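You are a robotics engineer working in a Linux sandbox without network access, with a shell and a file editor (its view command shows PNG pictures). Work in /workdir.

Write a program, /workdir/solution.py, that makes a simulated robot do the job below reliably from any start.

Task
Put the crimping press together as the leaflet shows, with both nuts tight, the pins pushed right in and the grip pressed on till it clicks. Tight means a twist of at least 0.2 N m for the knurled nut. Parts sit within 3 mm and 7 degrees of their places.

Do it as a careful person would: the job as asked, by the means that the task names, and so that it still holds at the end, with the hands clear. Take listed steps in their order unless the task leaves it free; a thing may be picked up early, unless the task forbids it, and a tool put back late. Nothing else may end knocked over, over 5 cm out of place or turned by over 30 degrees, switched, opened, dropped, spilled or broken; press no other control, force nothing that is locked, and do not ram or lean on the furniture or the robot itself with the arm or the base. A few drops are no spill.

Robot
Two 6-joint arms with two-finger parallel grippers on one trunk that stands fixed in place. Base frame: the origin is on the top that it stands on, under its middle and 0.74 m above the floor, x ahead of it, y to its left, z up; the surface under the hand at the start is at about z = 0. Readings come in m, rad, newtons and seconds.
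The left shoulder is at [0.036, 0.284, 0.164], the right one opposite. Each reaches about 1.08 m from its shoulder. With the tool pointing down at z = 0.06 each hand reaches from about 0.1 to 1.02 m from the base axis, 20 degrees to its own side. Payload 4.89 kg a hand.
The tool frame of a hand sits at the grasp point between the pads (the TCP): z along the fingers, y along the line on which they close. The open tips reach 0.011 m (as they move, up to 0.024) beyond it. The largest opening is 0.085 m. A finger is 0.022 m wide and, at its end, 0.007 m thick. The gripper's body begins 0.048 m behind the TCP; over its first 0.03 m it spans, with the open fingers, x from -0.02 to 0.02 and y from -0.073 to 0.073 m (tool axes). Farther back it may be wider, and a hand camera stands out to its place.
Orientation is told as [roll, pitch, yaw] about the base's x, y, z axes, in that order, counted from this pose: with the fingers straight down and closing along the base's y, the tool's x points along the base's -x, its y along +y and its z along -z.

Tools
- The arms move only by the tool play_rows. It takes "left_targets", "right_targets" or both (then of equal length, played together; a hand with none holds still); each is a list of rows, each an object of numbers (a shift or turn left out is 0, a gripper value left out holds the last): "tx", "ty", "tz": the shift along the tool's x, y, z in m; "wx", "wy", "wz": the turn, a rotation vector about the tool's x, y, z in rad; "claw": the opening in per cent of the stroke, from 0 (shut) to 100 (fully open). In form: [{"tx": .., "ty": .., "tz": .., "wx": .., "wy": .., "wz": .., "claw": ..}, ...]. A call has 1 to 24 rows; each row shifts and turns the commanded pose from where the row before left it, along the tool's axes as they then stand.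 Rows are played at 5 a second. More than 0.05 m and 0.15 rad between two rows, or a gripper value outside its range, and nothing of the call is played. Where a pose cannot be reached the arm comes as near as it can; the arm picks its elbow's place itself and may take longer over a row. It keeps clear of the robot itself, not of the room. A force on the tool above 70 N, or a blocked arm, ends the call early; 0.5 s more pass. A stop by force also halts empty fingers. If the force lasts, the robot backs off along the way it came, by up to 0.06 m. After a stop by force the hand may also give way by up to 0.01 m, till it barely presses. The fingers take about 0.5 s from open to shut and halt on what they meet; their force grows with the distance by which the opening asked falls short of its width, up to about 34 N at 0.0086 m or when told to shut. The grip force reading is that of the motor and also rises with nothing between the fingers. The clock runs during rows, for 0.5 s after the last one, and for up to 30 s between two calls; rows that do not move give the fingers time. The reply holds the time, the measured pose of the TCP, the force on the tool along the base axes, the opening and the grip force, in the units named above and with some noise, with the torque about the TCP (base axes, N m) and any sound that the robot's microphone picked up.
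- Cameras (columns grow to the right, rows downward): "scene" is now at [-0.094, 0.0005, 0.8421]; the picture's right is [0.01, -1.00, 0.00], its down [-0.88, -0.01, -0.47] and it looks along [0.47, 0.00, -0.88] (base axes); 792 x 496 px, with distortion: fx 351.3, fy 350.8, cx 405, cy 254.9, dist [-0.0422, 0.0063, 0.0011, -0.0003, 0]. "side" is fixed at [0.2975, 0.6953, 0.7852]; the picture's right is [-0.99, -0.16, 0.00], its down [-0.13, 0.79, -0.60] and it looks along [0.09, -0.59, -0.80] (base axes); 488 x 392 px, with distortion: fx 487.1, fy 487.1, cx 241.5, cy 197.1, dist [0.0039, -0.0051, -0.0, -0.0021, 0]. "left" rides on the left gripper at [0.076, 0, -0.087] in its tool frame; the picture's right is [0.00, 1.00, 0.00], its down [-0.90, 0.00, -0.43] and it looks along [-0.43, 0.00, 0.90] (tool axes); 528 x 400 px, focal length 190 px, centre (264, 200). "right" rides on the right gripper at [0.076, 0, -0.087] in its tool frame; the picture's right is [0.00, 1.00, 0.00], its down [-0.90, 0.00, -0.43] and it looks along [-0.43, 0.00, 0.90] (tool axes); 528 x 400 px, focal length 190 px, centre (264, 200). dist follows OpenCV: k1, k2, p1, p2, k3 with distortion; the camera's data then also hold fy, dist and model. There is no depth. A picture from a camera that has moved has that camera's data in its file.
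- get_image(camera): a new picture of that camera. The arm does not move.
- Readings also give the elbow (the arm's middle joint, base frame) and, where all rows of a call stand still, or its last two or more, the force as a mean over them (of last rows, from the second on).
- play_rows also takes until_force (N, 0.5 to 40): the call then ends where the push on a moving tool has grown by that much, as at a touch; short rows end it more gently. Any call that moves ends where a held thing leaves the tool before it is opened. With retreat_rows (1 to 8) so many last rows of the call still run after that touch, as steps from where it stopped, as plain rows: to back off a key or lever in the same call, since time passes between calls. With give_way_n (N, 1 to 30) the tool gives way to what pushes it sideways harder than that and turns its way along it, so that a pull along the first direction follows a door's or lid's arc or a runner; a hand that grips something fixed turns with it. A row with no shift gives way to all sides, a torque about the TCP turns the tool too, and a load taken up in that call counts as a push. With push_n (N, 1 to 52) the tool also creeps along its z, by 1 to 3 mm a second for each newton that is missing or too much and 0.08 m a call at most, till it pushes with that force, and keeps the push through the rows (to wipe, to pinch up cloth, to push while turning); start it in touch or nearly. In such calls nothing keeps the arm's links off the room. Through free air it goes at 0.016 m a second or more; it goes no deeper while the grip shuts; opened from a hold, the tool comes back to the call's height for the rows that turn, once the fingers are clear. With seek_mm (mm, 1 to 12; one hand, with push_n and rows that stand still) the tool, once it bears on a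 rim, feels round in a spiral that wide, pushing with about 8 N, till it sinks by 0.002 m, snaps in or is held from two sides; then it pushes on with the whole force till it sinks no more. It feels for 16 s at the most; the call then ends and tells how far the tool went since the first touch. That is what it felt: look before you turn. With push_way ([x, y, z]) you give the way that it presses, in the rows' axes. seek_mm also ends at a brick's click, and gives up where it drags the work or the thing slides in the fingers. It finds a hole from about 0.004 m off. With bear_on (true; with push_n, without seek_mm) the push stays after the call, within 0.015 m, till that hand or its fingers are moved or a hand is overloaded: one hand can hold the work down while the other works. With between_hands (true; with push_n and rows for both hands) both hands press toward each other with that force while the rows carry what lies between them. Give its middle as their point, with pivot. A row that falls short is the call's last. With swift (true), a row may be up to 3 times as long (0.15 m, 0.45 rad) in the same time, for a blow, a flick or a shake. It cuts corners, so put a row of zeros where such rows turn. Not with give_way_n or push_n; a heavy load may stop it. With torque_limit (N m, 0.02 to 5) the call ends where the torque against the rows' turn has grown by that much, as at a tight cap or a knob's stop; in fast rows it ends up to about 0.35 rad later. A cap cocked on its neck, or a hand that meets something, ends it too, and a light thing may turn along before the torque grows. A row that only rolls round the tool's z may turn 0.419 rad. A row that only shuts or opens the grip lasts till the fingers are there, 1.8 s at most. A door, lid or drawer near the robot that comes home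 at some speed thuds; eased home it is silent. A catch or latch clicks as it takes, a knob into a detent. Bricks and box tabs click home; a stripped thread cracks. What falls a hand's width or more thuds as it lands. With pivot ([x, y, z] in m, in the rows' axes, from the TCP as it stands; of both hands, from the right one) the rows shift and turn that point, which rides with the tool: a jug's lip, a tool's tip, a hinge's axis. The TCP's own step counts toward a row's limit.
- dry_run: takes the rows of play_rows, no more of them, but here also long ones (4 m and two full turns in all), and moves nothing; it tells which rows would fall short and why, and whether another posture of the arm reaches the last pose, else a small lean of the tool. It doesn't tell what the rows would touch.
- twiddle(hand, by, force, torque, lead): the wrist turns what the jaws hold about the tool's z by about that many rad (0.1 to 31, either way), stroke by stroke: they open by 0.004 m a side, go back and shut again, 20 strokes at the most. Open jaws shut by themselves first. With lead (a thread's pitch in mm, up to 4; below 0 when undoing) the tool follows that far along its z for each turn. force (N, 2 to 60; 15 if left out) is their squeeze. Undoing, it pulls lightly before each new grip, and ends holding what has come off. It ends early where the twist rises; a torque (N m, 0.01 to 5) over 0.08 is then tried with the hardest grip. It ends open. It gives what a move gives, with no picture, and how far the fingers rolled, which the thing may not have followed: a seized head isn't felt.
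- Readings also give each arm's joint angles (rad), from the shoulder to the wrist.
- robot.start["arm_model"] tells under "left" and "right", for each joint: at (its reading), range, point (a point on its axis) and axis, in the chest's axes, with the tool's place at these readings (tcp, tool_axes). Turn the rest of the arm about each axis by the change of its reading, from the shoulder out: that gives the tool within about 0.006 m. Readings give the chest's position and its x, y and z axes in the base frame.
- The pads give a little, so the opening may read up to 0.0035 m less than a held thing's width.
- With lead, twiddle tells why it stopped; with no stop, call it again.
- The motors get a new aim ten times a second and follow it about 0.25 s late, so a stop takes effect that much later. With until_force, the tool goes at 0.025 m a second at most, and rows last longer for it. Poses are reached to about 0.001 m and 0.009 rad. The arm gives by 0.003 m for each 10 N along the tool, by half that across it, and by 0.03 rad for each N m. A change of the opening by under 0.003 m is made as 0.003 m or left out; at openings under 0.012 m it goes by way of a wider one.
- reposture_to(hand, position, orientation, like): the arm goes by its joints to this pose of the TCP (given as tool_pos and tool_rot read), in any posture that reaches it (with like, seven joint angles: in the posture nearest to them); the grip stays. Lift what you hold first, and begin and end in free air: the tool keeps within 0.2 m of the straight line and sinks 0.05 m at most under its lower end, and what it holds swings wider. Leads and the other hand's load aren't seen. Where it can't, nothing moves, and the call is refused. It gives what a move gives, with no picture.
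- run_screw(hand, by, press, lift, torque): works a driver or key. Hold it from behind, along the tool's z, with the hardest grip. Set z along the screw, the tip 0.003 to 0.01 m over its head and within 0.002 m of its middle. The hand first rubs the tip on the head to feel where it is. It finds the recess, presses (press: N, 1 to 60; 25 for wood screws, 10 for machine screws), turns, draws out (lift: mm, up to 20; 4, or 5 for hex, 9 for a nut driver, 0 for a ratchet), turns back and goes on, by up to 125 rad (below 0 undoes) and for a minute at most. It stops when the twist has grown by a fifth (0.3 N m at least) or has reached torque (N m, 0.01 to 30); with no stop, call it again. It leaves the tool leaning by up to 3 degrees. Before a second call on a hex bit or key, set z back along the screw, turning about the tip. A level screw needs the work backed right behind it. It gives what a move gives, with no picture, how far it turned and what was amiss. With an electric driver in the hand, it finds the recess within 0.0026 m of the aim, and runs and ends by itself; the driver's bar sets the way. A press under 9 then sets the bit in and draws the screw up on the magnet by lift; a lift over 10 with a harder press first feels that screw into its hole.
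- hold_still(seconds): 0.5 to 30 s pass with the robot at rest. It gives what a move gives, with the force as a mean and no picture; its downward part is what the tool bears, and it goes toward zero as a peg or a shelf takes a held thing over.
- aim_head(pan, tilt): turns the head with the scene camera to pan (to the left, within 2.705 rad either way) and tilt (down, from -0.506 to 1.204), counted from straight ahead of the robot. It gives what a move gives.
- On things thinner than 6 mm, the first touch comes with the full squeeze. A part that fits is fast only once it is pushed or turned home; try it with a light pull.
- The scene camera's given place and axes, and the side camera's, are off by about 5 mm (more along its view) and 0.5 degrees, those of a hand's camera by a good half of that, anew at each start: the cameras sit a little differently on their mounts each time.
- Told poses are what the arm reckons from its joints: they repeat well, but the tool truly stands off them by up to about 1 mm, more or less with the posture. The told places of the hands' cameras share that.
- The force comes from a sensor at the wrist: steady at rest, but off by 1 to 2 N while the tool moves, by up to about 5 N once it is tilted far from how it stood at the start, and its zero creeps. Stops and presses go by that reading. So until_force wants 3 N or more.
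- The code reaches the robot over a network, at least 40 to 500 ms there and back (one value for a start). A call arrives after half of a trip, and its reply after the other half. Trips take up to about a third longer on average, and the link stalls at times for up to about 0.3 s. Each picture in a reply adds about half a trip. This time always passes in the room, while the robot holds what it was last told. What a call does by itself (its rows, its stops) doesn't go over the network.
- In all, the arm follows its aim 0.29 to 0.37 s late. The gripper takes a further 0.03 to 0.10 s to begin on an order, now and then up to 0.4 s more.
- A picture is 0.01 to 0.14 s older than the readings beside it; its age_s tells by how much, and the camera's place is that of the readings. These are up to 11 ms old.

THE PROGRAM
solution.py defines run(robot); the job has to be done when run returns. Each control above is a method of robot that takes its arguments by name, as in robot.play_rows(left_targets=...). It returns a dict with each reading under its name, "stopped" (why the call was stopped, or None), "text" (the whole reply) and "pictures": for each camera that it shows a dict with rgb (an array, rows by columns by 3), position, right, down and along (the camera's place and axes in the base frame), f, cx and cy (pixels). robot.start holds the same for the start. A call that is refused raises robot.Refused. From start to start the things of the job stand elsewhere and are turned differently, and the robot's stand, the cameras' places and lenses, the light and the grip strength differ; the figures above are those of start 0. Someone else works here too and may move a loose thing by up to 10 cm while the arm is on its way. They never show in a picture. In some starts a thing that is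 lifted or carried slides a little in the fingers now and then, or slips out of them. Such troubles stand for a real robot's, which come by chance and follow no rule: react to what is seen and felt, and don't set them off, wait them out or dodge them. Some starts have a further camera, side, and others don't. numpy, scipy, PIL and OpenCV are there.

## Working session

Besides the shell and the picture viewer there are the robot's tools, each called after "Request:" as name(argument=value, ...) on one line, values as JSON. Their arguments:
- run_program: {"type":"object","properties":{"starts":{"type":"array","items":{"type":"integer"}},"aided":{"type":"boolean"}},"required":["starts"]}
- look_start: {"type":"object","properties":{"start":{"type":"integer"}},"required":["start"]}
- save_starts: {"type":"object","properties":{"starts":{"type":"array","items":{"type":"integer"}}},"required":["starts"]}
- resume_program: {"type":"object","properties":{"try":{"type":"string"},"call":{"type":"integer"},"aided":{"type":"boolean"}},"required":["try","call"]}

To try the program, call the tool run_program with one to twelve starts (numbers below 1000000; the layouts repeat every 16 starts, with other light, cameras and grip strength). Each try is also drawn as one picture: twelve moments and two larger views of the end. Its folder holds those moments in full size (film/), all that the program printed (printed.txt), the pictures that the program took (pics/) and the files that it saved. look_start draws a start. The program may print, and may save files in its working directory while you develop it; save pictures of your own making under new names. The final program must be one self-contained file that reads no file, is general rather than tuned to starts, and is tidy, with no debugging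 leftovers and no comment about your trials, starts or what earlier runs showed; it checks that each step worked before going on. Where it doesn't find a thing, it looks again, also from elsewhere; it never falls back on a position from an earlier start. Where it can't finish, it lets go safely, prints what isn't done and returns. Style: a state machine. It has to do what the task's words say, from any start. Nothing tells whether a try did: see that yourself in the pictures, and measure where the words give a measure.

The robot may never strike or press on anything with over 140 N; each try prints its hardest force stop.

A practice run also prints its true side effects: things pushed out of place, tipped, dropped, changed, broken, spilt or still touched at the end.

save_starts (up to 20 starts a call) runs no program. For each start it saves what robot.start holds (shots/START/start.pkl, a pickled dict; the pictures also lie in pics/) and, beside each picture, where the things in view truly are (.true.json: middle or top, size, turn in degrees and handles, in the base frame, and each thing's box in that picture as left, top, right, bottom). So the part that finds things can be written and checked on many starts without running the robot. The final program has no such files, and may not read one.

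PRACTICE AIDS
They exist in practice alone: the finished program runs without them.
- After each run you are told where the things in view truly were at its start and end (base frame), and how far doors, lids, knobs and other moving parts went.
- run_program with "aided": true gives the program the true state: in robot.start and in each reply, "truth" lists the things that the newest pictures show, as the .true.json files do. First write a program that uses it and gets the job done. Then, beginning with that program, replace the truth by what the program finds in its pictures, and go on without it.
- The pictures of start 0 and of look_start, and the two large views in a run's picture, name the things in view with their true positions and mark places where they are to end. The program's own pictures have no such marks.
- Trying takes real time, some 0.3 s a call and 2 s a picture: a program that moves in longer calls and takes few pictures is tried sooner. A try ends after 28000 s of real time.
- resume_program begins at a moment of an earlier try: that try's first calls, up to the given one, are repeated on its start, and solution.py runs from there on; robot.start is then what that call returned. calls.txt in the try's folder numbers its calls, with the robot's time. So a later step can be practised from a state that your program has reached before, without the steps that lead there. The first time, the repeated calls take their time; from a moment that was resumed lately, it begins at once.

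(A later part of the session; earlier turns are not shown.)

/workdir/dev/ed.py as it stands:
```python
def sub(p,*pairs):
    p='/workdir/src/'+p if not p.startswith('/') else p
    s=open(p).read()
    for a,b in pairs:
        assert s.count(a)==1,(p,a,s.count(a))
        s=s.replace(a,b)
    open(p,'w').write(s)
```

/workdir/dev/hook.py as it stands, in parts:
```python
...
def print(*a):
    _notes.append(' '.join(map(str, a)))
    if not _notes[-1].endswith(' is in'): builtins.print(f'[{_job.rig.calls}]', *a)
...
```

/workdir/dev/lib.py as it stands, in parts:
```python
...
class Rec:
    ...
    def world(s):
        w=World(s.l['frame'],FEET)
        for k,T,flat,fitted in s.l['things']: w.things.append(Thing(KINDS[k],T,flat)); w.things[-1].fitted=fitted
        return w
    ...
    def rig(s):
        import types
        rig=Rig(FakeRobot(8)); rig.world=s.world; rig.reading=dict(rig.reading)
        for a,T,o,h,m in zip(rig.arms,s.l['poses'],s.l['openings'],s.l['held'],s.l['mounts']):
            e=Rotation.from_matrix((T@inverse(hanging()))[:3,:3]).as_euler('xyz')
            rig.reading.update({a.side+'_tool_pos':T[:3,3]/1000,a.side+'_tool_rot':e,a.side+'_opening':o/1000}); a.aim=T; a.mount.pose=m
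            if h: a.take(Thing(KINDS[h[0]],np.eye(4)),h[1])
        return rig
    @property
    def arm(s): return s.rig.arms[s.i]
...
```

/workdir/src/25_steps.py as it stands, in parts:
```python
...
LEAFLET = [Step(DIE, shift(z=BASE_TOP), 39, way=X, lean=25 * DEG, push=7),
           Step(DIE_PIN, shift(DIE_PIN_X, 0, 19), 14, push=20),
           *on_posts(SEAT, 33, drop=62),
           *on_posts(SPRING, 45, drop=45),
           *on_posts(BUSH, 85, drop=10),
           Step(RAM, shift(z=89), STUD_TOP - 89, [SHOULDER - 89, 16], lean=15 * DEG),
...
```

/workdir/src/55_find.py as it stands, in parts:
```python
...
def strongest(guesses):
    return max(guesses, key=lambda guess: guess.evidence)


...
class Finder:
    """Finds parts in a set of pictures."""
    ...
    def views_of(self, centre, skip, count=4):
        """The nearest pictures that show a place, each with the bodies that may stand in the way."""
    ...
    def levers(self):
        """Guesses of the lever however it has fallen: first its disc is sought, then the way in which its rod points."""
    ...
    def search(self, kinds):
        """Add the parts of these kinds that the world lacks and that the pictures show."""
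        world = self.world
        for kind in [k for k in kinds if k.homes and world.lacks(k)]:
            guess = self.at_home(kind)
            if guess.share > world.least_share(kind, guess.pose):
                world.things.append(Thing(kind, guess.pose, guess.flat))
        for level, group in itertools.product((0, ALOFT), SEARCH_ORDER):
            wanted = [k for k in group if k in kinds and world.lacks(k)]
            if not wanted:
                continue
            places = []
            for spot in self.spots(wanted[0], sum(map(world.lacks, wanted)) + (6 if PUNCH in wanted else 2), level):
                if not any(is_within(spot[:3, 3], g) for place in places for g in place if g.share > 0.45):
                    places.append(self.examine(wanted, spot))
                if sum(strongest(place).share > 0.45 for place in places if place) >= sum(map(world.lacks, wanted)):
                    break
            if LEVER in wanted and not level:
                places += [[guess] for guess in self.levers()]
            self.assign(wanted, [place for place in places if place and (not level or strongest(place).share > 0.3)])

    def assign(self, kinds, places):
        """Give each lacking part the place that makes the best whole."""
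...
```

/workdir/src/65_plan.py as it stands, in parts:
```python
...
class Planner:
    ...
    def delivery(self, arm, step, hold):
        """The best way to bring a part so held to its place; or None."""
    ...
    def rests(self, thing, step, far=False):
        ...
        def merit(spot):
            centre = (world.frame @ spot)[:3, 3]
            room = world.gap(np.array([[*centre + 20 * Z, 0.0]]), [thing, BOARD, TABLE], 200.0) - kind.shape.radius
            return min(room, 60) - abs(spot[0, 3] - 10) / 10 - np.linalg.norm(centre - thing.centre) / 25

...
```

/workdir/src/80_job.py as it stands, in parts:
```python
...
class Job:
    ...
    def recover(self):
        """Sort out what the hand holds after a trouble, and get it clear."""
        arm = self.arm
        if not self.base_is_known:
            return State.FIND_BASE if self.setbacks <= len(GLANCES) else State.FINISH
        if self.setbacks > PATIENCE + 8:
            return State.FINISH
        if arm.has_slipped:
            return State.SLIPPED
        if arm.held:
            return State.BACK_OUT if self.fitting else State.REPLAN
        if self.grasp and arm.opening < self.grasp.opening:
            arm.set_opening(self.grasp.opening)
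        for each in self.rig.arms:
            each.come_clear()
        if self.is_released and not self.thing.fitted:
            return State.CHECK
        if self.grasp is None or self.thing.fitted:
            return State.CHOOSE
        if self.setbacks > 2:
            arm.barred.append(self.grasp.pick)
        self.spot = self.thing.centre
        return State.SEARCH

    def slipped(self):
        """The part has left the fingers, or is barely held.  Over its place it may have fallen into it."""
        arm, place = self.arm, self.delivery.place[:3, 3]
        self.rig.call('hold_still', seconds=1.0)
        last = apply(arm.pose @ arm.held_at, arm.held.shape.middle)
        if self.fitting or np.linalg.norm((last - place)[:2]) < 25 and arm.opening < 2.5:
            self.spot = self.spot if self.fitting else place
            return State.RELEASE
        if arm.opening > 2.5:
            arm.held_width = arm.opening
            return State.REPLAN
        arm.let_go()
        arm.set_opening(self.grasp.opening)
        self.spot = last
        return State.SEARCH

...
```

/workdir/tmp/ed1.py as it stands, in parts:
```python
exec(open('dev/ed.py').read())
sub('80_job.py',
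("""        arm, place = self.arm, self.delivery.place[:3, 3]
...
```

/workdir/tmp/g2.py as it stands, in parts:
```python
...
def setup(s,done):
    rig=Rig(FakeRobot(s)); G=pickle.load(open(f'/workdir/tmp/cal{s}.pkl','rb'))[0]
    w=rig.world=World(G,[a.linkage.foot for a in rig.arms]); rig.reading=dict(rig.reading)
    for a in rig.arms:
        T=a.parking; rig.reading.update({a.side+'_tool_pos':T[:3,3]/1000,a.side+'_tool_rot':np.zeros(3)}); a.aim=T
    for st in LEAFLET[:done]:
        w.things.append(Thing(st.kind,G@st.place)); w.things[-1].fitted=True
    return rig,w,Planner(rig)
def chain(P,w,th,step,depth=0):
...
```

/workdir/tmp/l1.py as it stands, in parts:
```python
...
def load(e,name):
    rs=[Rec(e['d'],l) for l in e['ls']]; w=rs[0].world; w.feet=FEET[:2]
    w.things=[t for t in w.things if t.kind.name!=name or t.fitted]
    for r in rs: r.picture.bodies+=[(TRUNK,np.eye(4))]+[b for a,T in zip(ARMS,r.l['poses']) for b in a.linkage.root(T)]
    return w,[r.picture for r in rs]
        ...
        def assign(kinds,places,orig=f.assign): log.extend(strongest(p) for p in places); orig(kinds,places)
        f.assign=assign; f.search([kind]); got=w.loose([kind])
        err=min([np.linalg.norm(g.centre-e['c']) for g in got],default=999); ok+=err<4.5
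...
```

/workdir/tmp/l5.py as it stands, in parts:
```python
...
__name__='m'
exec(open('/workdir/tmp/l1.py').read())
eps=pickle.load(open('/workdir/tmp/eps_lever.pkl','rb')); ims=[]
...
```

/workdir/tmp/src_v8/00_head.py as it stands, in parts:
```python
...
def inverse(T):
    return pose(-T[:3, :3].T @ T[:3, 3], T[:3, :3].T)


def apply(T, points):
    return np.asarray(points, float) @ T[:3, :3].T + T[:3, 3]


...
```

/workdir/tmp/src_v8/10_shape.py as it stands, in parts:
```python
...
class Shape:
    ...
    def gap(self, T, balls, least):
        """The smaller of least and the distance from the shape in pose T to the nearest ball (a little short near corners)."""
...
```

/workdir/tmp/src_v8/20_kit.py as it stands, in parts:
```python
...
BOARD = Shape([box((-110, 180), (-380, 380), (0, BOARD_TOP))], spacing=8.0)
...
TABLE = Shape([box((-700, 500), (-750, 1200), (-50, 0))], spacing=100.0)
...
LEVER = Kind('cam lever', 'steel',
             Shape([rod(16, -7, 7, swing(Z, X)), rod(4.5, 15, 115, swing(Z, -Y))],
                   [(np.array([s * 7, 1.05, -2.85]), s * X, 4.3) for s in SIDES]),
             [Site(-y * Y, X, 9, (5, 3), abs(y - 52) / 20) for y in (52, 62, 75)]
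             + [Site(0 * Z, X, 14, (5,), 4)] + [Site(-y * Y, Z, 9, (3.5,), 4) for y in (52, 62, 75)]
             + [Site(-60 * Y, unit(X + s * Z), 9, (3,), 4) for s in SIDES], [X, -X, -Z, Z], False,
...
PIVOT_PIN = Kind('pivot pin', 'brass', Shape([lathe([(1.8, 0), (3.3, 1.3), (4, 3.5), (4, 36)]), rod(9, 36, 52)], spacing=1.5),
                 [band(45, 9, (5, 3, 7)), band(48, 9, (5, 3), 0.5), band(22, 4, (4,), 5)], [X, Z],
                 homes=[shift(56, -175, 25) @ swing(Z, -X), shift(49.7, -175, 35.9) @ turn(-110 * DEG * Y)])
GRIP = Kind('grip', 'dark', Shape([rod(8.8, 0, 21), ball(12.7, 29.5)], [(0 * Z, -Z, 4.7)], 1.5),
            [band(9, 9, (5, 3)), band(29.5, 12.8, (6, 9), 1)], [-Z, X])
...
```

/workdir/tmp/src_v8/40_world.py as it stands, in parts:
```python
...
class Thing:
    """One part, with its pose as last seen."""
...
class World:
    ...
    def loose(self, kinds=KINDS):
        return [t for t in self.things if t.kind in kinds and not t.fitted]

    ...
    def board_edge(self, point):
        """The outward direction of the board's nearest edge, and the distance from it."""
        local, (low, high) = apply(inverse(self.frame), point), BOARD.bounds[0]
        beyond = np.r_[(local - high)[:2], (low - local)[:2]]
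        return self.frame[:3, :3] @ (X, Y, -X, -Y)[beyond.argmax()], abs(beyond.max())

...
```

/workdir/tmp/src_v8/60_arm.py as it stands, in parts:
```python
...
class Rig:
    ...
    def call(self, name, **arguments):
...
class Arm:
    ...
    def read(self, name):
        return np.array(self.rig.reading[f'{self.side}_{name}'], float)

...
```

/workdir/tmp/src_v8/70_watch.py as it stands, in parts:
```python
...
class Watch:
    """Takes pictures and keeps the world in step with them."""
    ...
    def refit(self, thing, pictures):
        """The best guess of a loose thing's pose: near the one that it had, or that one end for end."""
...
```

View /workdir/tmp/a.png

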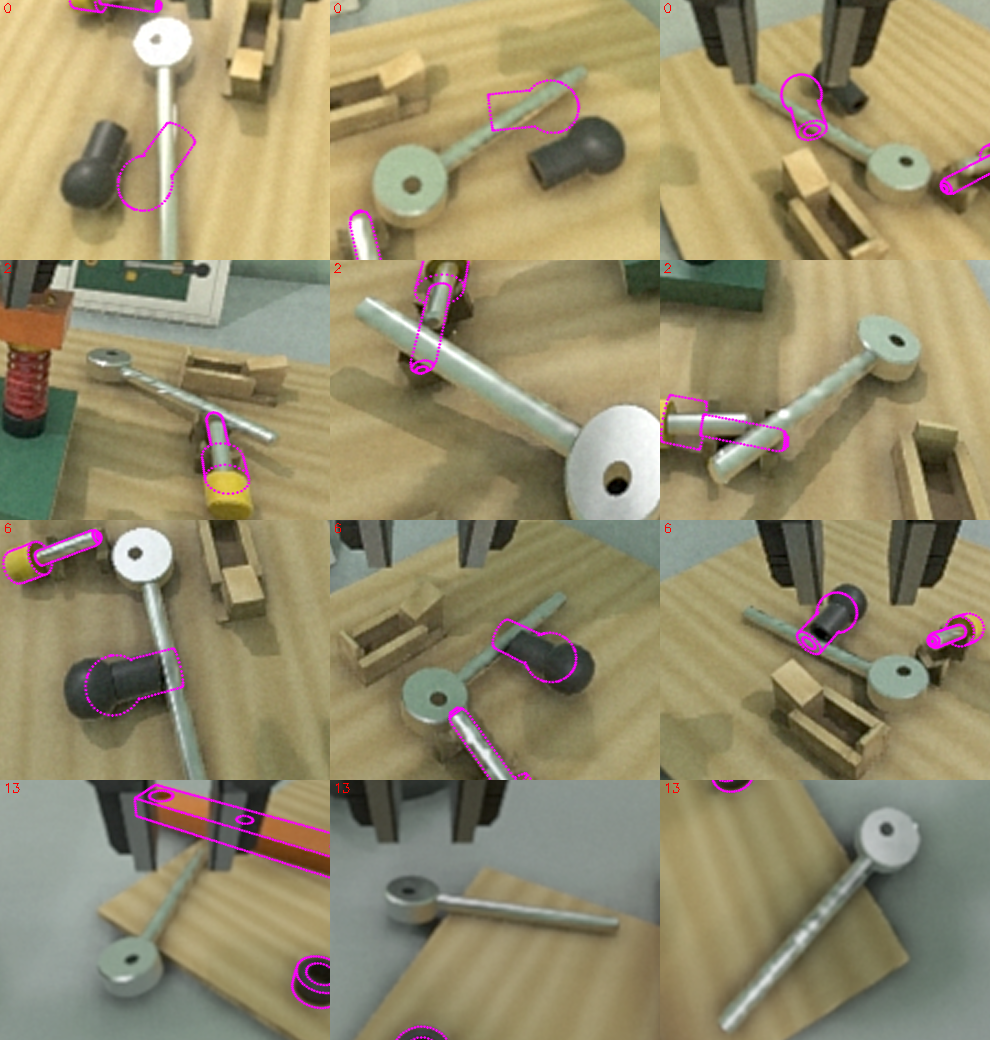

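```bash
cd /workdir && cat > tmp/edit.py <<'EOF'
exec(open('dev/ed.py').read())
sub('55_find.py',
("""            if LEVER in wanted and not level:
                places += [[guess] for guess in self.levers()]
            self.assign(wanted, [place for place in places if place and (not level or strongest(place).share > 0.3)])
""","""            if LEVER in wanted and not level and not any(guess.share > 0.28 for place in places for guess in place):
                places += [[guess] for guess in self.levers()]
            least = 0.3 if level else 0.17 if LEVER in wanted else 0.0
            self.assign(wanted, [place for place in places if place and strongest(place).share > least])
"""))
sub('80_job.py',
("""        arm, place = self.arm, self.delivery.place[:3, 3]
        self.rig.call('hold_still', seconds=1.0)
        last = apply(arm.pose @ arm.held_at, arm.held.shape.middle)
        if self.fitting or np.linalg.norm((last - place)[:2]) < 25 and arm.opening < 2.5:
            self.spot = self.spot if self.fitting else place
""","""        arm = self.arm
        self.rig.call('hold_still', seconds=1.0)
        last, place = (apply(T, arm.held.shape.middle) for T in (arm.pose @ arm.held_at, self.delivery.place))
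        if self.fitting or np.linalg.norm((last - place)[:2]) < 25 and arm.opening < 2.5:
            self.spot = self.spot if self.fitting else self.delivery.place[:3, 3]
"""))
sub('65_plan.py',
("""            room = world.gap(np.array([[*centre + 20 * Z, 0.0]]), [thing, BOARD, TABLE], 200.0) - kind.shape.radius
            return min(room, 60)""","""            room = world.gap(np.array([[*centre + 20 * Z, 0.0]]), [thing, BOARD, TABLE], 200.0) - kind.shape.radius
            return min(room, 60, 3 * (world.board_edge(centre)[1] - kind.shape.radius) + 30)"""))
EOF
python3 tmp/edit.py; python3 - <<'EOF'
import re
s=open('/workdir/tmp/l1.py').read()
s=s.replace("f.assign=assign; f.search([kind]); got=w.loose([kind])","""import types
        wa=Watch(types.SimpleNamespace(world=w),None)
        for th in w.loose():
            views=[p for p in f.views_of(th.centre+4*Z,[th])[0] if np.linalg.norm(p.eye-th.centre)<330]
            if views and np.linalg.norm(th.centre-e['c'])<100:
                g=wa.refit(th,views)
                if g.share<th.kind.sure/2 or np.linalg.norm(g.centre-th.centre)>4: w.things.remove(th); f.search([th.kind])
        f.assign=assign; f.search([kind]); got=w.loose([kind])""")
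open('/workdir/tmp/l1.py','w').write(s)
EOF
export OMP_NUM_THREADS=1; time python3 tmp/l1.py test "cam lever" 0 2 6 13; cat tmp/g2.py; cat src/60_arm.py
```

```text
0 025_start128 [  77. -247.   15.] 91 OK  0.9 18s [(1, 258, 0.27), (1, 236, 0.25), (1, 236, 0.25), (1, 236, 0.25)]
2 025_start132 [  73. -151.   25.] 82 OK  1.0 19s [(2, 216, 0.19), (1, 269, 0.24), (3, 207, 0.19)]
6 025_start137 [  74. -231.   15.] 91 OK  0.6 4s [(1, 276, 0.31)]
13 029_start130 [-86. 342.  14.] 90 BAD 999.0 17s []
3 of 4
exec(open('/workdir/dev/lib.py').read())
# dropped-pose planner test
def setup(s,done):
    rig=Rig(FakeRobot(s)); G=pickle.load(open(f'/workdir/tmp/cal{s}.pkl','rb'))[0]
    w=rig.world=World(G,[a.linkage.foot for a in rig.arms]); rig.reading=dict(rig.reading)
    for a in rig.arms:
        T=a.parking; rig.reading.update({a.side+'_tool_pos':T[:3,3]/1000,a.side+'_tool_rot':np.zeros(3)}); a.aim=T
    for st in LEAFLET[:done]:
        w.things.append(Thing(st.kind,G@st.place)); w.things[-1].fitted=True
    return rig,w,Planner(rig)
def chain(P,w,th,step,depth=0):
    for _,st,ceiling in P.options([th],step,True):
        g=P.grasp(th,st,ceiling=ceiling)
        if g:
            txt=f'{g.arm.side[0]}{g.cost:.0f}h{g.hold.cost:.0f}({lean_of(g.pick)/DEG:.0f}>{lean_of(g.delivery.place@g.hold.tool)/DEG:.0f})'
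            if st is step: return [txt]
            if depth==3: return ['LOOP']
            T=g.delivery.place; V=variants(th.kind,st.place)[:,2,:3]; up=V[(V@T[2,:3]).argmax()]
            th.pose=T if st in SHELVES else w.dropped(th.shape,pose(apply(T,th.shape.middle))@swing(T[:3,:3]@up,Z)@pose(-apply(T,th.shape.middle))@T)
            return ['R'+txt]+chain(P,w,th,step,depth+1)
    return ['NONE']
if __name__=='__main__':
  rng=np.random.default_rng(1); N=int(sys.argv[1])
  for i in map(int,sys.argv[2:]):
    step=LEAFLET[i]; kind=step.kind
    for down,period in kind.downs:
        if down@step.place[2,:3]<-0.9: continue
        res=[]; t0=time.time()
        for n in range(N):
            rig,w,P=setup([2,5,10,4][n%4],i)
            while True:
                spot=np.array([rng.uniform(-130,190),rng.uniform(-350,350),0])
                T=w.dropped(kind.shape,w.frame@pose(spot)@turn(rng.uniform(0,6.28)*Z)@swing(down,-Z)@pose(-kind.shape.middle))
                sk=placed(T,kind.shape.skin); g=w.ground(sk[:,:3])
                if g.min()==g.max() and w.gap(sk,[BOARD,TABLE])>(-0.1 if g[0]>30 else 2): break
            th=Thing(kind,T); w.things.append(th)
            c=chain(P,w,th,step); res.append('+'.join(c)+(str(spot[:2].round().astype(int).tolist()) if c[-1] in('LOOP','NONE') else ''))
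        print(kind.name,down.round(1),f'{(time.time()-t0)/N:.1f}s',' '.join(res),flush=True)


# ---------------------------------------------------------------- arms

class Rig:
    """The robot, with its newest readings."""

    def __init__(self, robot):
        self.robot, self.reading = robot, robot.start
        self.world, self.heard = None, ''
        self.arms = [Arm(self, side) for side in ('left', 'right')]
        self.arms[0].other, self.arms[1].other = self.arms[::-1]

    def call(self, name, **arguments):
        try:
            reply = getattr(self.robot, name)(**arguments)
        except self.robot.Refused as refusal:
            raise Trouble(f'{name} was refused: {refusal}')
        if 'left_tool_pos' in reply:
            self.reading = reply
        self.heard += ' '.join(re.findall('heard:.*', reply['text']))
        return reply

    def lift_bars(self):
        """Allow the poses again that the arms have been kept from."""
        for arm in self.arms:
            arm.barred = []


class Arm:
    """One arm with its hand and camera."""

    MARGIN, CRUISE = 10.0, 66.0

    def __init__(self, rig, side):
        self.rig, self.side, self.other = rig, side, None
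        self.linkage = Linkage(rig.reading['arm_model'][side], 1000 * np.array(rig.reading['chest position']))
        self.aim = self.pose
        self.parking = pose(self.linkage.foot * (1, 0.95, 0) + (400, 0, 340)) @ hanging()
        self.mount = Estimate(CAMERA, (3, 3, 3, 0.006, 0.006, 0.006))
        self.held, self.held_at, self.held_width = None, None, 0.0
        self.barred, self.trail = [], []

    def read(self, name):
        return np.array(self.rig.reading[f'{self.side}_{name}'], float)

    @property
    def pose(self):
        return pose(1000 * self.read('tool_pos')) @ hanging(*self.read('tool_rot')[::-1])

    @property
    def spin(self):
        """The angle of the last joint, counted against the clock as seen from behind the hand."""
        return float(self.read('joint angles')[-1]) * self.linkage.spin_sign

    @property
    def opening(self):
        return 1000 * float(self.read('opening'))

    # ------------------------------------------------------------ what the hand holds

    def take(self, thing, held_at):
        self.held, self.held_at, self.held_width = thing, held_at, self.opening
        self.rig.world.in_hand = [thing]

    def let_go(self):
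        """Strike the held thing off, and give it."""
        thing, self.held, self.rig.world.in_hand = self.held, None, []
        return thing

    @property
    def hold(self):
        return Hold(0.0, inverse(self.held_at), self.held_width)

    @property
    def has_slipped(self):
        return self.held is not None and self.opening < self.held_width - 2.5

    @property
    def screen(self):
        """The hand and wrist, as bodies that may stand in another camera's way."""
        return [(hand_shape(round(self.opening)), self.pose), (WRIST, self.pose)]

    # ------------------------------------------------------------ playing rows

    def rows(self, poses):
        steps = [inverse(A) @ B for A, B in zip([self.aim] + poses, poses)]
        return [dict(zip(('tx', 'ty', 'tz', 'wx', 'wy', 'wz'), np.r_[S[:3, 3] / 1000, turn_of(S)].round(6).tolist()))
                for S in steps]

    def play(self, poses, opening=None, **options):
        """One call of rows through the poses; gives the reply."""
        rows = self.rows(poses)
        if opening is not None:
            rows[0]['claw'] = float(np.clip(100 * opening / STROKE, 0, 100))
        reply = self.rig.call('play_rows', **{f'{self.side}_targets': rows}, **options)
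        self.aim = self.aim_after(reply['stopped'], [self.aim] + poses)
        if self.has_slipped:
            raise Trouble(f'the {self.held.kind.name} slipped from the fingers')
        if 'out of reach' in reply['text'] and not reply['stopped']:
            self.barred.append(self.aim)
            self.aim = self.pose
            if distance(self.aim, poses[-1]) > 2 or twist(self.aim, poses[-1]) > 0.03:
                raise OutOfReach(f'the {self.side} arm fell short')
        return reply

    def aim_after(self, stopped, poses):
        """The commanded pose after a call that began at the first of the poses."""
        if not stopped:
            return poses[-1]
        row = re.search(r"row (\d+).*lies on the row's line", stopped)
        A, B = poses[min(int(row[1]), len(poses) - 1) - 1:][:2] if row else (self.pose, self.pose)
        if distance(A, B) < 0.2:
            return self.pose
        way = unit((B - A)[:3, 3])
        return pose(way * (way @ (self.pose - A)[:3, 3])) @ A

    def follow(self, poses, opening=None, rest=0):
        """Go through the poses in free air."""
        poses = poses + poses[-1:] * rest
        for k in range(0, len(poses), 24):
            stopped = self.play(poses[k:k + 24], None if k else opening)['stopped']
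            if stopped or distance(self.pose, self.aim) > 5 or twist(self.pose, self.aim) > 0.04:
                self.play(line(self.aim, self.pose)[:24])
                raise Trouble(f'the {self.side} hand did not get through: {stopped or "it is off its way"}')

    def move(self, goal, step=46.0, **more):
        self.follow(line(self.aim, goal, step), **more)

    def feel(self, goal, force, step=4.0, via=None):
        """Go straight toward a pose till something pushes back that hard; gives the distance that is left."""
        poses = line(self.aim if via is None else via, goal, step)
        for k in range(0, len(poses), 24):
            if self.play(poses[k:k + 24], until_force=force)['stopped']:
                break
        return distance(self.pose, goal)

    def seek(self, way, force, width=4):
        """Feel round for a hole while pushing along a way."""
        self.play([self.aim] * 2, push_n=force, seek_mm=width, push_way=(way @ self.aim[:3, :3]).round(4).tolist())
        self.aim = self.pose

    def set_opening(self, opening):
        self.play([self.aim] * 2, opening)

    def roll_to(self, spin, lead=0.0, opening=None, step=0.41, **options):
        """Roll the hand till its last joint stands at that angle, going `lead` along the tool for each turn."""
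        by = self.spin - spin
        shares = np.linspace(0, 1, min(int(abs(by) / step) + 2, 24))[0 if opening is not None else 1:]
        return self.play([self.aim @ turn(a * Z) @ shift(z=lead * a / (2 * np.pi)) for a in by * shares], opening, **options)

    def look(self):
        shot = self.rig.call('get_image', camera=self.side)['pictures'][self.side]
        self.aim = self.pose
        robot = [(TRUNK, np.eye(4)), *self.linkage.root(self.pose), *self.other.linkage.root(self.other.pose)]
        return Picture(shot, self.pose, self.mount, self.opening, robot)

    # ------------------------------------------------------------ keeping clear

    def body(self, T=None):
        """Balls that fill the arm's root, its forearm, and its wrist and hand; None if T is out of reach."""
        posture = self.linkage.solve(self.pose if T is None else T, strict=T is not None)
        T = self.pose if T is None else T
        if posture is None:
            return None
        root, fore, wrist = self.linkage.links(T, posture)
        return root, fore, np.vstack([wrist, placed(T, ROUGH_HAND)])

    def parked_balls(self):
        return np.vstack(self.body(self.parking))

    def neighbours(self, parked=False):
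        """Balls that fill the head's pole, and the other arm with its load."""
        other = self.other
        if parked and not other.held:
            return np.vstack([POLE_BALLS, other.parked_balls])
        load = [placed(other.pose @ other.held_at, other.held.shape.skin[::20]) + (0, 0, 0, 12)] if other.held else []
        return np.vstack([POLE_BALLS, *(other.body() or ()), *load])

    def arm_gaps(self, T, neighbours):
        """Clearance of the arm from the room, and of arm and hand from the robot itself."""
        body = self.body(T)
        if body is None:
            return -99.0, -99.0
        root, fore, end = body
        wrist, hand = np.split(end, [-len(ROUGH_HAND)])
        own = min(gap_between(wrist, root) - 30, gap_between(hand, np.vstack([root, fore])) - 22,
                  gap_between(np.vstack([fore, end]), neighbours) - 5)
        return self.rig.world.gap(np.vstack([fore, wrist])), own

    def hand_and_load(self, T, opening):
        load = [placed(self.held_at, self.held.shape.skin[::2])] if self.held else []
        return placed(T, np.vstack([hand_balls(round(opening)), *load]))

    def hand_gap(self, T, opening, skip=(), least=30.0):
        return self.rig.world.gap(self.hand_and_load(T, opening), skip, least)

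    def lowest(self, T):
        balls = self.hand_and_load(T, self.opening)
        return (balls[:, 2] - balls[:, 3]).min()

    def is_clear(self, start, poses, opening, margins, ends):
        """Whether a way keeps the margins of hand and arm; near each of the ends, (pose, gap), it may keep less."""
        neighbours, margin = self.neighbours(), margins[0]
        cramped = np.clip(min(self.arm_gaps(start, neighbours)) - 1, -20, margins[1])

        def spare(T):
            need = min([margin] + [gap - 0.7 + 0.1 * max(distance(T, end) - 30, 0) for end, gap in ends])
            return self.hand_gap(T, opening, least=margin + 45) - need

        for A, B in zip([start] + poses, poses):
            left = spare(B)
            if left < 0 or min(self.arm_gaps(B, neighbours)) < cramped:
                return False
            if left < distance(A, B) + 130 * twist(A, B) and min(map(spare, line(A, B, max(left, 10)))) < 0:
                return False
        return True

    def legs(self, stops, opening, margins, ends):
        """The poses of a way through the stops, with a pause at each; None if it is not clear."""
        poses = []
        for A, B in zip(stops, stops[1:]):
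            if distance(A, B) + 100 * twist(A, B) > 0.01:
                leg = line(A, B) if twist(A, B) < 0.2 and distance(A, B) < 250 else self.linkage.sweep(A, B)
                if leg is None or not self.is_clear(A, leg, opening, margins, ends):
                    return None
                poses += poses[-1:] + leg
        return poses or stops[-1:]

    def detours(self, start, goal, is_open):
        """Lists of corners between start and goal, the lowest and simplest first."""
        def over(A, B):
            for height in np.arange(min(A[2, 3], B[2, 3]), 420, 25):
                corners = [shift(z=max(height - T[2, 3], 0)) @ T for T in (A, B)]
                if distance(A, B) < 40 or min(map(self.lowest, corners)) > self.CRUISE:
                    yield corners

        def way_out(T):
            asides = [T, T @ shift(z=-50)] + [pose(d * turn(a * DEG * Z)[:3, 0]) @ T for d in (30, 70) for a in range(0, 360, 45)]
            return next((A for A in asides if is_open([T, A, shift(z=max(300 - A[2, 3], 0)) @ A])), T)

        yield from over(start, goal)
        A, B = way_out(start), way_out(goal)
        if A is not start or B is not goal:
            yield from ([A, *corners, B] for corners in over(A, B))
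        bearing = unit((start[:3, 3] + goal[:3, 3] - 2 * self.linkage.foot) * (1, 1, 0))
        for height, out in itertools.product((280, 380), (380, 500)):
            hub = pose(self.linkage.foot + out * bearing + height * Z) @ hanging(heading(bearing))
            yield from ([hub], [start @ shift(z=-50), hub, goal @ shift(z=-50)], [A, shift(z=100) @ A, hub, shift(z=100) @ B, B])

    def route(self, start, goal, opening, needed=False):
        """A clear way from start to goal, or None.  A way that is needed may be narrower, or lead back along the last ones."""
        ends = [(T, self.hand_gap(T, opening)) for T in (start, goal)]
        if ends[1][1] < 0.5 or min(self.arm_gaps(goal, self.neighbours())) < self.MARGIN:
            return None
        for margins in [(14.0, self.MARGIN), (5.0, self.MARGIN)] + [(4.0, 3.0)] * needed:
            walk = functools.partial(self.legs, opening=opening, margins=margins, ends=ends)
            for corners in itertools.chain(self.detours(start, goal, walk), itertools.accumulate(self.trail * needed)):
                poses = walk([start, *corners, goal])
                if poses:
                    self.trail = [[goal, *corners[::-1], start], *self.trail[:2]]
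                    return poses
        return None

    def travel(self, goal, opening=None, rest=0):
        """Go to a pose by a clear way, and set the opening of an empty hand on the way."""
        if opening and opening < self.opening - 25:
            self.set_opening(opening)
        poses = self.route(self.aim, goal, max(self.opening, opening or 0), needed=True)
        if poses is None:
            raise Trouble(f'no clear way for the {self.side} hand')
        self.follow(poses, opening, rest)

    def come_clear(self):
        """Draw an empty hand back from what it is near, and its last joint from the end of its range."""
        if self.hand_gap(self.aim, self.opening) < 15:
            self.feel(self.aim @ shift(z=-50), 15.0, 5.0)
        if abs(self.spin) > 2.95:
            self.roll_to(2.8 * np.sign(self.spin))

    def park(self):
        if distance(self.aim, self.parking) + 100 * twist(self.aim, self.parking) > 20:
            self.travel(self.parking)
real	1m0.459s
user	0m59.186s
sys	0m1.344s
```

```bash
cd /workdir && export OMP_NUM_THREADS=1; time python3 tmp/g2.py 10 14
```

```text
cam lever [ 1. -0. -0.] 2.1s Rl8h4(1>5)+Rl17h4(45>45)+l5h0(6>20) Rl10h4(2>5)+Rl18h5(46>46)+l5h0(4>30) Rl8h4(1>5)+Rl16h4(45>45)+l5h0(16>10) Rr9h4(1>5)+Rl18h4(45>45)+l6h0(4>30) Rl13h4(1>5)+Rl17h4(45>45)+l5h0(6>20) Rl10h4(2>5)+Rl18h5(46>46)+l5h0(4>30) Rl10h4(1>5)+Rl16h4(45>45)+l5h0(16>10) Rr8h4(1>5)+Rl18h4(45>45)+l6h0(4>30) Rl9h4(1>5)+Rl17h4(45>45)+l5h0(6>20) Rl9h4(1>5)+Rl18h5(46>46)+l5h0(4>30)
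cam lever [-1. -0.  0.] 2.1s Rl10h4(1>5)+Rl17h4(45>45)+l5h0(6>20) Rl10h4(1>5)+Rl18h5(45>45)+l5h0(16>10) Rl8h4(1>5)+Rl17h4(45>45)+l5h0(16>10) Rl9h4(1>5)+Rl17h4(45>45)+l5h0(16>10) Rr10h4(1>5)+Rl17h4(45>45)+l5h0(6>20) Rl9h4(2>5)+Rl18h5(45>45)+l5h0(16>10) Rl8h4(1>5)+Rl17h4(45>45)+l5h0(16>10) Rl9h4(1>5)+Rl17h4(45>45)+l5h0(16>10) Rl9h4(1>5)+Rl17h4(45>45)+l5h0(6>20) Rl8h4(1>5)+Rl18h5(45>45)+l5h0(16>10)
cam lever [ 0.  -0.1  1. ] 26.8s Rl9h0(6>55)+Rl9h4(1>5)+Rl17h4(45>45)+l5h0(6>20) Rl7h0(4>55)+Rl9h4(1>5)+Rl18h5(46>46)+l5h0(4>30) Rr9h0(4>55)+Rl8h4(1>5)+Rl16h4(45>45)+l5h0(16>10) Rr8h0(6>55)+Rl19h9(19>15)+Rl18h4(45>45)+l6h0(4>30) Rr10h2(16>55)+Rr11h4(1>5)+Rl17h4(45>45)+l5h0(6>20) Rl10h1(24>54)+Rl9h4(1>5)+Rl18h5(46>46)+l5h0(4>30) Rr8h0(6>55)+Rr10h4(1>5)+Rl16h4(45>45)+l5h0(16>10) Rr8h0(4>55)+Rl19h9(19>15)+Rl18h4(45>45)+l6h0(4>30) Rr12h1(26>56)+Rl9h4(1>5)+Rl17h4(45>45)+l5h0(6>20) Rl8h0(4>55)+Rl10h5(9>5)+Rl18h5(46>46)+l5h0(4>30)
real	5m11.352s
user	5m10.890s
sys	0m0.380s
```

```bash
cd /workdir && ls runs | grep -E '^029|^028' | head -30; for s in 130 132 133 137 138 139; do echo == $s; grep -v '^    ' runs/029_start$s/printed.txt | tail -22 | cut -c1-170; done
```

```text
028_start212
028_start213
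028_start214
028_start215
028_start216
028_start217
028_start218
028_start219
028_start220
028_start221
028_start222
028_start223
029_start130
029_start132
029_start133
029_start137
029_start138
029_start139
== 130
[38] ALIGN: the press head slipped from the fingers
[72] DROP cam lever 3 11 [ 436. -298.  226.]
[75] TRUE [([398, -306, 15], 91)]
[76] ALIGN: the cam lever slipped from the fingers
[135] the cam lever is not where it was
[148] the cam lever is not where it was
[193] there is no way to take the cam lever as it seems to lie
[209] the cam lever is not where it was
[219] the cam lever is not where it was
[229] the cam lever is not where it was
[240] the cam lever is not where it was
[247] there is no way to take the cam lever as it seems to lie
[286] there is no way to take the cam lever as it seems to lie
[300] the cam lever is not where it was
[338] there is no way to take the cam lever as it seems to lie
[347] not done: cam lever, pivot pin, grip
[347] clock 866.0 real 1083 cpu 157
== 132
[55] DROP cam lever 3 9 [ 384. -298.  225.]
[58] TRUE [([384, -296, 47], 70)]
[59] ALIGN: the cam lever slipped from the fingers
[108] not done: grip
[108] clock 236.5 real 326 cpu 43
== 133
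[58] DROP cam lever 10 9 [321. -14. 228.]
[61] TRUE [([344, -68, 36], 110)]
[62] ALIGN: the cam lever slipped from the fingers
[76] the cam lever is not where it was
[83] there is no way to take the cam lever as it seems to lie
[125] there is no way to take the cam lever as it seems to lie
[139] there is no way to take the cam lever as it seems to lie
[176] there is no way to take the cam lever as it seems to lie
[242] the cam lever is not to be found
[243] not done: cam lever, pivot pin, grip
[243] clock 646.3 real 985 cpu 319
== 137
[55] DROP cam lever 9 11 [320. -64. 226.]
[58] TRUE [([370, -138, 29], 85)]
[59] ALIGN: the cam lever slipped from the fingers
[81] the cam lever has slid in the fingers
[107] not done: grip
[107] clock 229.7 real 345 cpu 53
== 138
[55] DROP cam lever 3 9 [ 437. -348.  225.]
[58] TRUE [([440, -347, 45], 79)]
[59] ALIGN: the cam lever slipped from the fingers
[192] the cam lever is not to be found
[193] not done: cam lever, pivot pin, grip
[193] clock 390.3 real 536 cpu 105
== 139
[55] DROP cam lever 12 11 [ 320. -113.  225.]
[58] TRUE [([320, -111, 173], 70)]
[59] ALIGN: the cam lever slipped from the fingers
[65] SEARCH: the right hand did not get through: it is off its way
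[77] the cam lever is not where it was
[83] there is no way to take the cam lever as it seems to lie
[155] there is no way to take the cam lever as it seems to lie
[161] there is no way to take the cam lever as it seems to lie
[228] the cam lever is not to be found
[229] not done: cam lever, pivot pin, grip
[229] clock 570.7 real 793 cpu 162
```

```bash
cd /workdir && export OMP_NUM_THREADS=1 && cat > tmp/l6.py <<'EOF'
import sys; ids=list(map(int,sys.argv[1:])); sys.argv=['x']
__name__='m'
exec(open('/workdir/tmp/l1.py').read())
exec(open('/workdir/tmp/g2.py').read().split('\n',1)[1])
eps=pickle.load(open('/workdir/tmp/eps_lever.pkl','rb'))
for i in ids:
    e=eps[i]; w,pics=load(e,'cam lever'); f=f'/workdir/tmp/lev{i}.pkl'
    w.things=[t for t in w.things if t.fitted or t.kind in (GRIP,PIVOT_PIN) and np.linalg.norm(t.centre-e['c'])>45]
    if not os.path.exists(f):
        Finder(w,pics).search([LEVER]); pickle.dump([(t.pose,t.flat) for t in w.loose([LEVER])],open(f,'wb')); w.things=[t for t in w.things if t.kind is not LEVER]
    got=pickle.load(open(f,'rb'))
    if not got: print(i,'none'); continue
    rig,w2,P=setup(2,0); w2.frame=w.frame; w2.things=w.things; th=Thing(LEVER,*got[0]); w2.things.append(th)
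    t0=time.time(); L=inverse(w.frame)@th.pose
    print(i,L[:3,3].round(),'axis',L[:3,0].round(2),'rod',(-L[:3,1]).round(2),'+'.join(chain(P,w2,th,LEAFLET[14])),f'{time.time()-t0:.0f}s',flush=True)
EOF
(python3 tmp/l6.py 0 1 2 6 10 11 > tmp/o1.txt 2>&1 &  python3 tmp/l6.py 12 14 15 16 17 > tmp/o2.txt 2>&1; wait); cat tmp/o1.txt tmp/o2.txt
```

```text
0 [  64. -199.   17.] axis [-0.01  0.02 -1.  ] rod [ 0.27 -0.96 -0.02] Rl10h4(1>5)+Rl18h5(46>46)+l5h0(4>30) 3s
1 [  89. -172.   25.] axis [ 1.   -0.06 -0.  ] rod [-0.06 -0.99 -0.1 ] r6h0(6>20) 0s
2 none
6 [  69. -181.   16.] axis [-0.    0.02 -1.  ] rod [ 0.08 -1.   -0.02] Rl11h4(1>5)+Rl18h4(45>45)+l6h0(4>30) 2s
10 [ 180. -194.   16.] axis [-0.01 -0.02  1.  ] rod [-0.26 -0.96 -0.03] Rr9h4(2>5)+Rl17h4(45>45)+l5h0(6>20) 2s
11 [  65. -193.   16.] axis [-0.    0.02 -1.  ] rod [ 0.26 -0.96 -0.02] Rr9h4(1>5)+Rl17h4(45>45)+l5h0(16>10) 2s
12 [143. 205.  63.] axis [ 0.05 -0.08 -1.  ] rod [-0.    1.   -0.08] Rl17h4(48>45)+l5h0(16>10) 1s
14 [ 115. -185.   29.] axis [ 1. -0. -0.] rod [-0.   -0.94  0.34] r3h0(0>0) 0s
15 [ 26. -57.  54.] axis [ 0.97  0.05 -0.24] rod [-0.04 -0.94 -0.34] r8h0(18>30) 0s
16 [ 53. -74.  24.] axis [ 1.   -0.08 -0.03] rod [-0.07 -0.99  0.1 ] r5h0(5>10) 0s
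17 [ 121. -184.   37.] axis [ 0.62 -0.17 -0.76] rod [ 0.   -0.98  0.21] r10h0(51>10) 0s
```

```bash
cd /workdir && cat dev/mk.py && tail -12 solution.py && cat dev/final.py && cat dev/e12.py
```

```text
#!/usr/bin/env python3
"""mk.py [run_dir done] [stop=N] [extra.py]: build solution.py with the dev hook; prints the call to resume from."""
import sys,glob,pickle,base64,ast
a=sys.argv[1:]; s=''.join(open(f).read() for f in sorted(glob.glob('/workdir/src/*.py')))+open('/workdir/dev/hook.py').read()
for x in [x for x in a if x.startswith('stop=')]: s=s.replace('STOP_AT = 99','STOP_AT = '+x[5:]); a.remove(x)
for x in [x for x in a if x.startswith('skip=')]: s=s.replace('SKIP = []','SKIP = ['+x[5:]+']'); a.remove(x)
for x in [x for x in a if x.endswith('.py')]: s+='\n'+open(x).read(); a.remove(x)
if a:
    d=glob.glob(f'/workdir/runs/{a[0]}*')[0]; snaps=[k for k in pickle.load(open(d+'/dev.pkl','rb'))['snaps'] if k['done']==int(a[1])]
    k=snaps[int(a[2]) if len(a)>2 else 0]
    s=s.replace('RESUME = None','RESUME = '+repr(base64.b64encode(pickle.dumps(k)).decode())); print(d,'call',k['calls'])
ast.parse(s); open('/workdir/solution.py','w').write(s); print(s.count('\n'),'lines')
            poses = arm.route(arm.aim, shift(z=4) @ Fitting(arm, self.step, self.world.frame, self.delivery).start, arm.opening, True)
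            if poses:
                k = int(_rng.integers(3, len(poses) + 2)); head, tail = poses[:max(k - 2, 0)], (poses + poses[-1:] * 2)[max(k - 2, 0):k + 1]
                if head: arm.follow(head)
                arm.play(tail, arm.held_width + 8)
                print('DROP', self.step.kind.name, k, len(poses), arm.pose[:3, 3].round())
                self.rig.call('get_image', camera='scene'); note('TRUE', _truth(self, self.step.kind.name))
                self.rig.call('hold_still', seconds=2); self.rig.call('get_image', camera='scene'); print('TRUE', _truth(self, self.step.kind.name))
                arm.set_opening(0)
    return _align(self)
Job.align = align
SEED = 3
#!/usr/bin/env python3
"""Build the tidy solution.py: the sources without note lines."""
import glob,ast,re,collections
s=''.join(open(f).read() for f in sorted(glob.glob('/workdir/src/*.py')))
s=''.join(l for l in s.splitlines(True) if not l.lstrip().startswith('note('))
assert not re.search(r'\b(note|off)\(',s)
tree=ast.parse(s); open('/workdir/solution.py','w').write(s)
words=collections.Counter(re.findall(r'[A-Za-z_]\w*',s))
names={n.name for n in ast.walk(tree) if isinstance(n,(ast.FunctionDef,ast.ClassDef))}|{n.id for n in ast.walk(tree) if isinstance(n,ast.Name) and isinstance(n.ctx,ast.Store)}|{n.attr for n in ast.walk(tree) if isinstance(n,ast.Attribute) and isinstance(n.ctx,ast.Store)}|{(a.asname or a.name) for n in ast.walk(tree) if isinstance(n,(ast.Import,ast.ImportFrom)) for a in n.names}
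print('used once:',sorted(n for n in names if words[n]<2))
for f in [n for n in ast.walk(tree) if isinstance(n,ast.FunctionDef)]:
    st={n.id for n in ast.walk(f) if isinstance(n,ast.Name) and isinstance(n.ctx,ast.Store)}|{a.arg for a in f.args.args}
    ld={n.id for n in ast.walk(f) if isinstance(n,ast.Name) and isinstance(n.ctx,ast.Load)}
    if st-ld-{'_','self'}: print('unused in',f.name,st-ld-{'_','self'})
print(s.count('\n'),'lines; longest',max(map(len,s.splitlines())))
# stress test: let parts go at random moments of the carry
DROP = {k: 0.0 for k in KINDS}; DROP.update({LEVER: 1.0, DIE_PIN: 0.6, PIVOT_PIN: 0.0})
_align, _dropped, _rng = Job.align, set(), None
def _truth(job, name):
    tr = getattr(job.rig, 'truth', None)
    return [(np.round(1000 * np.array(t['centre'])).astype(int).tolist(), t.get('tilt')) for t in (tr['things'] if isinstance(tr, dict) else tr or []) if t['name'] == name]
def align(self):
    global _rng
    if _rng is None: _rng = np.random.default_rng(int(self.rig.robot.start['pictures']['scene']['rgb'].sum()) + SEED)
    arm, key = self.arm, len(self.todo)
    if key not in _dropped:
        _dropped.add(key)
        if _rng.random() < DROP[self.step.kind]:
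            poses = arm.route(arm.aim, shift(z=4) @ Fitting(arm, self.step, self.world.frame, self.delivery).start, arm.opening, True)
            if poses:
                k = int(_rng.integers(3, len(poses) + 2)); head, tail = poses[:max(k - 2, 0)], (poses + poses[-1:] * 2)[max(k - 2, 0):k + 1]
                if head: arm.follow(head)
                arm.play(tail, arm.held_width + 8)
                print('DROP', self.step.kind.name, k, len(poses), arm.pose[:3, 3].round())
                self.rig.call('get_image', camera='scene'); note('TRUE', _truth(self, self.step.kind.name))
                self.rig.call('hold_still', seconds=2); self.rig.call('get_image', camera='scene'); print('TRUE', _truth(self, self.step.kind.name))
                arm.set_opening(0)
    return _align(self)
Job.align = align
SEED = 2
```

```bash
cd /workdir && sed -i 's/^SEED = 3/SEED = 5/' dev/e13.py && python3 dev/mk.py dev/e13.py
```

```text
2372 lines
```

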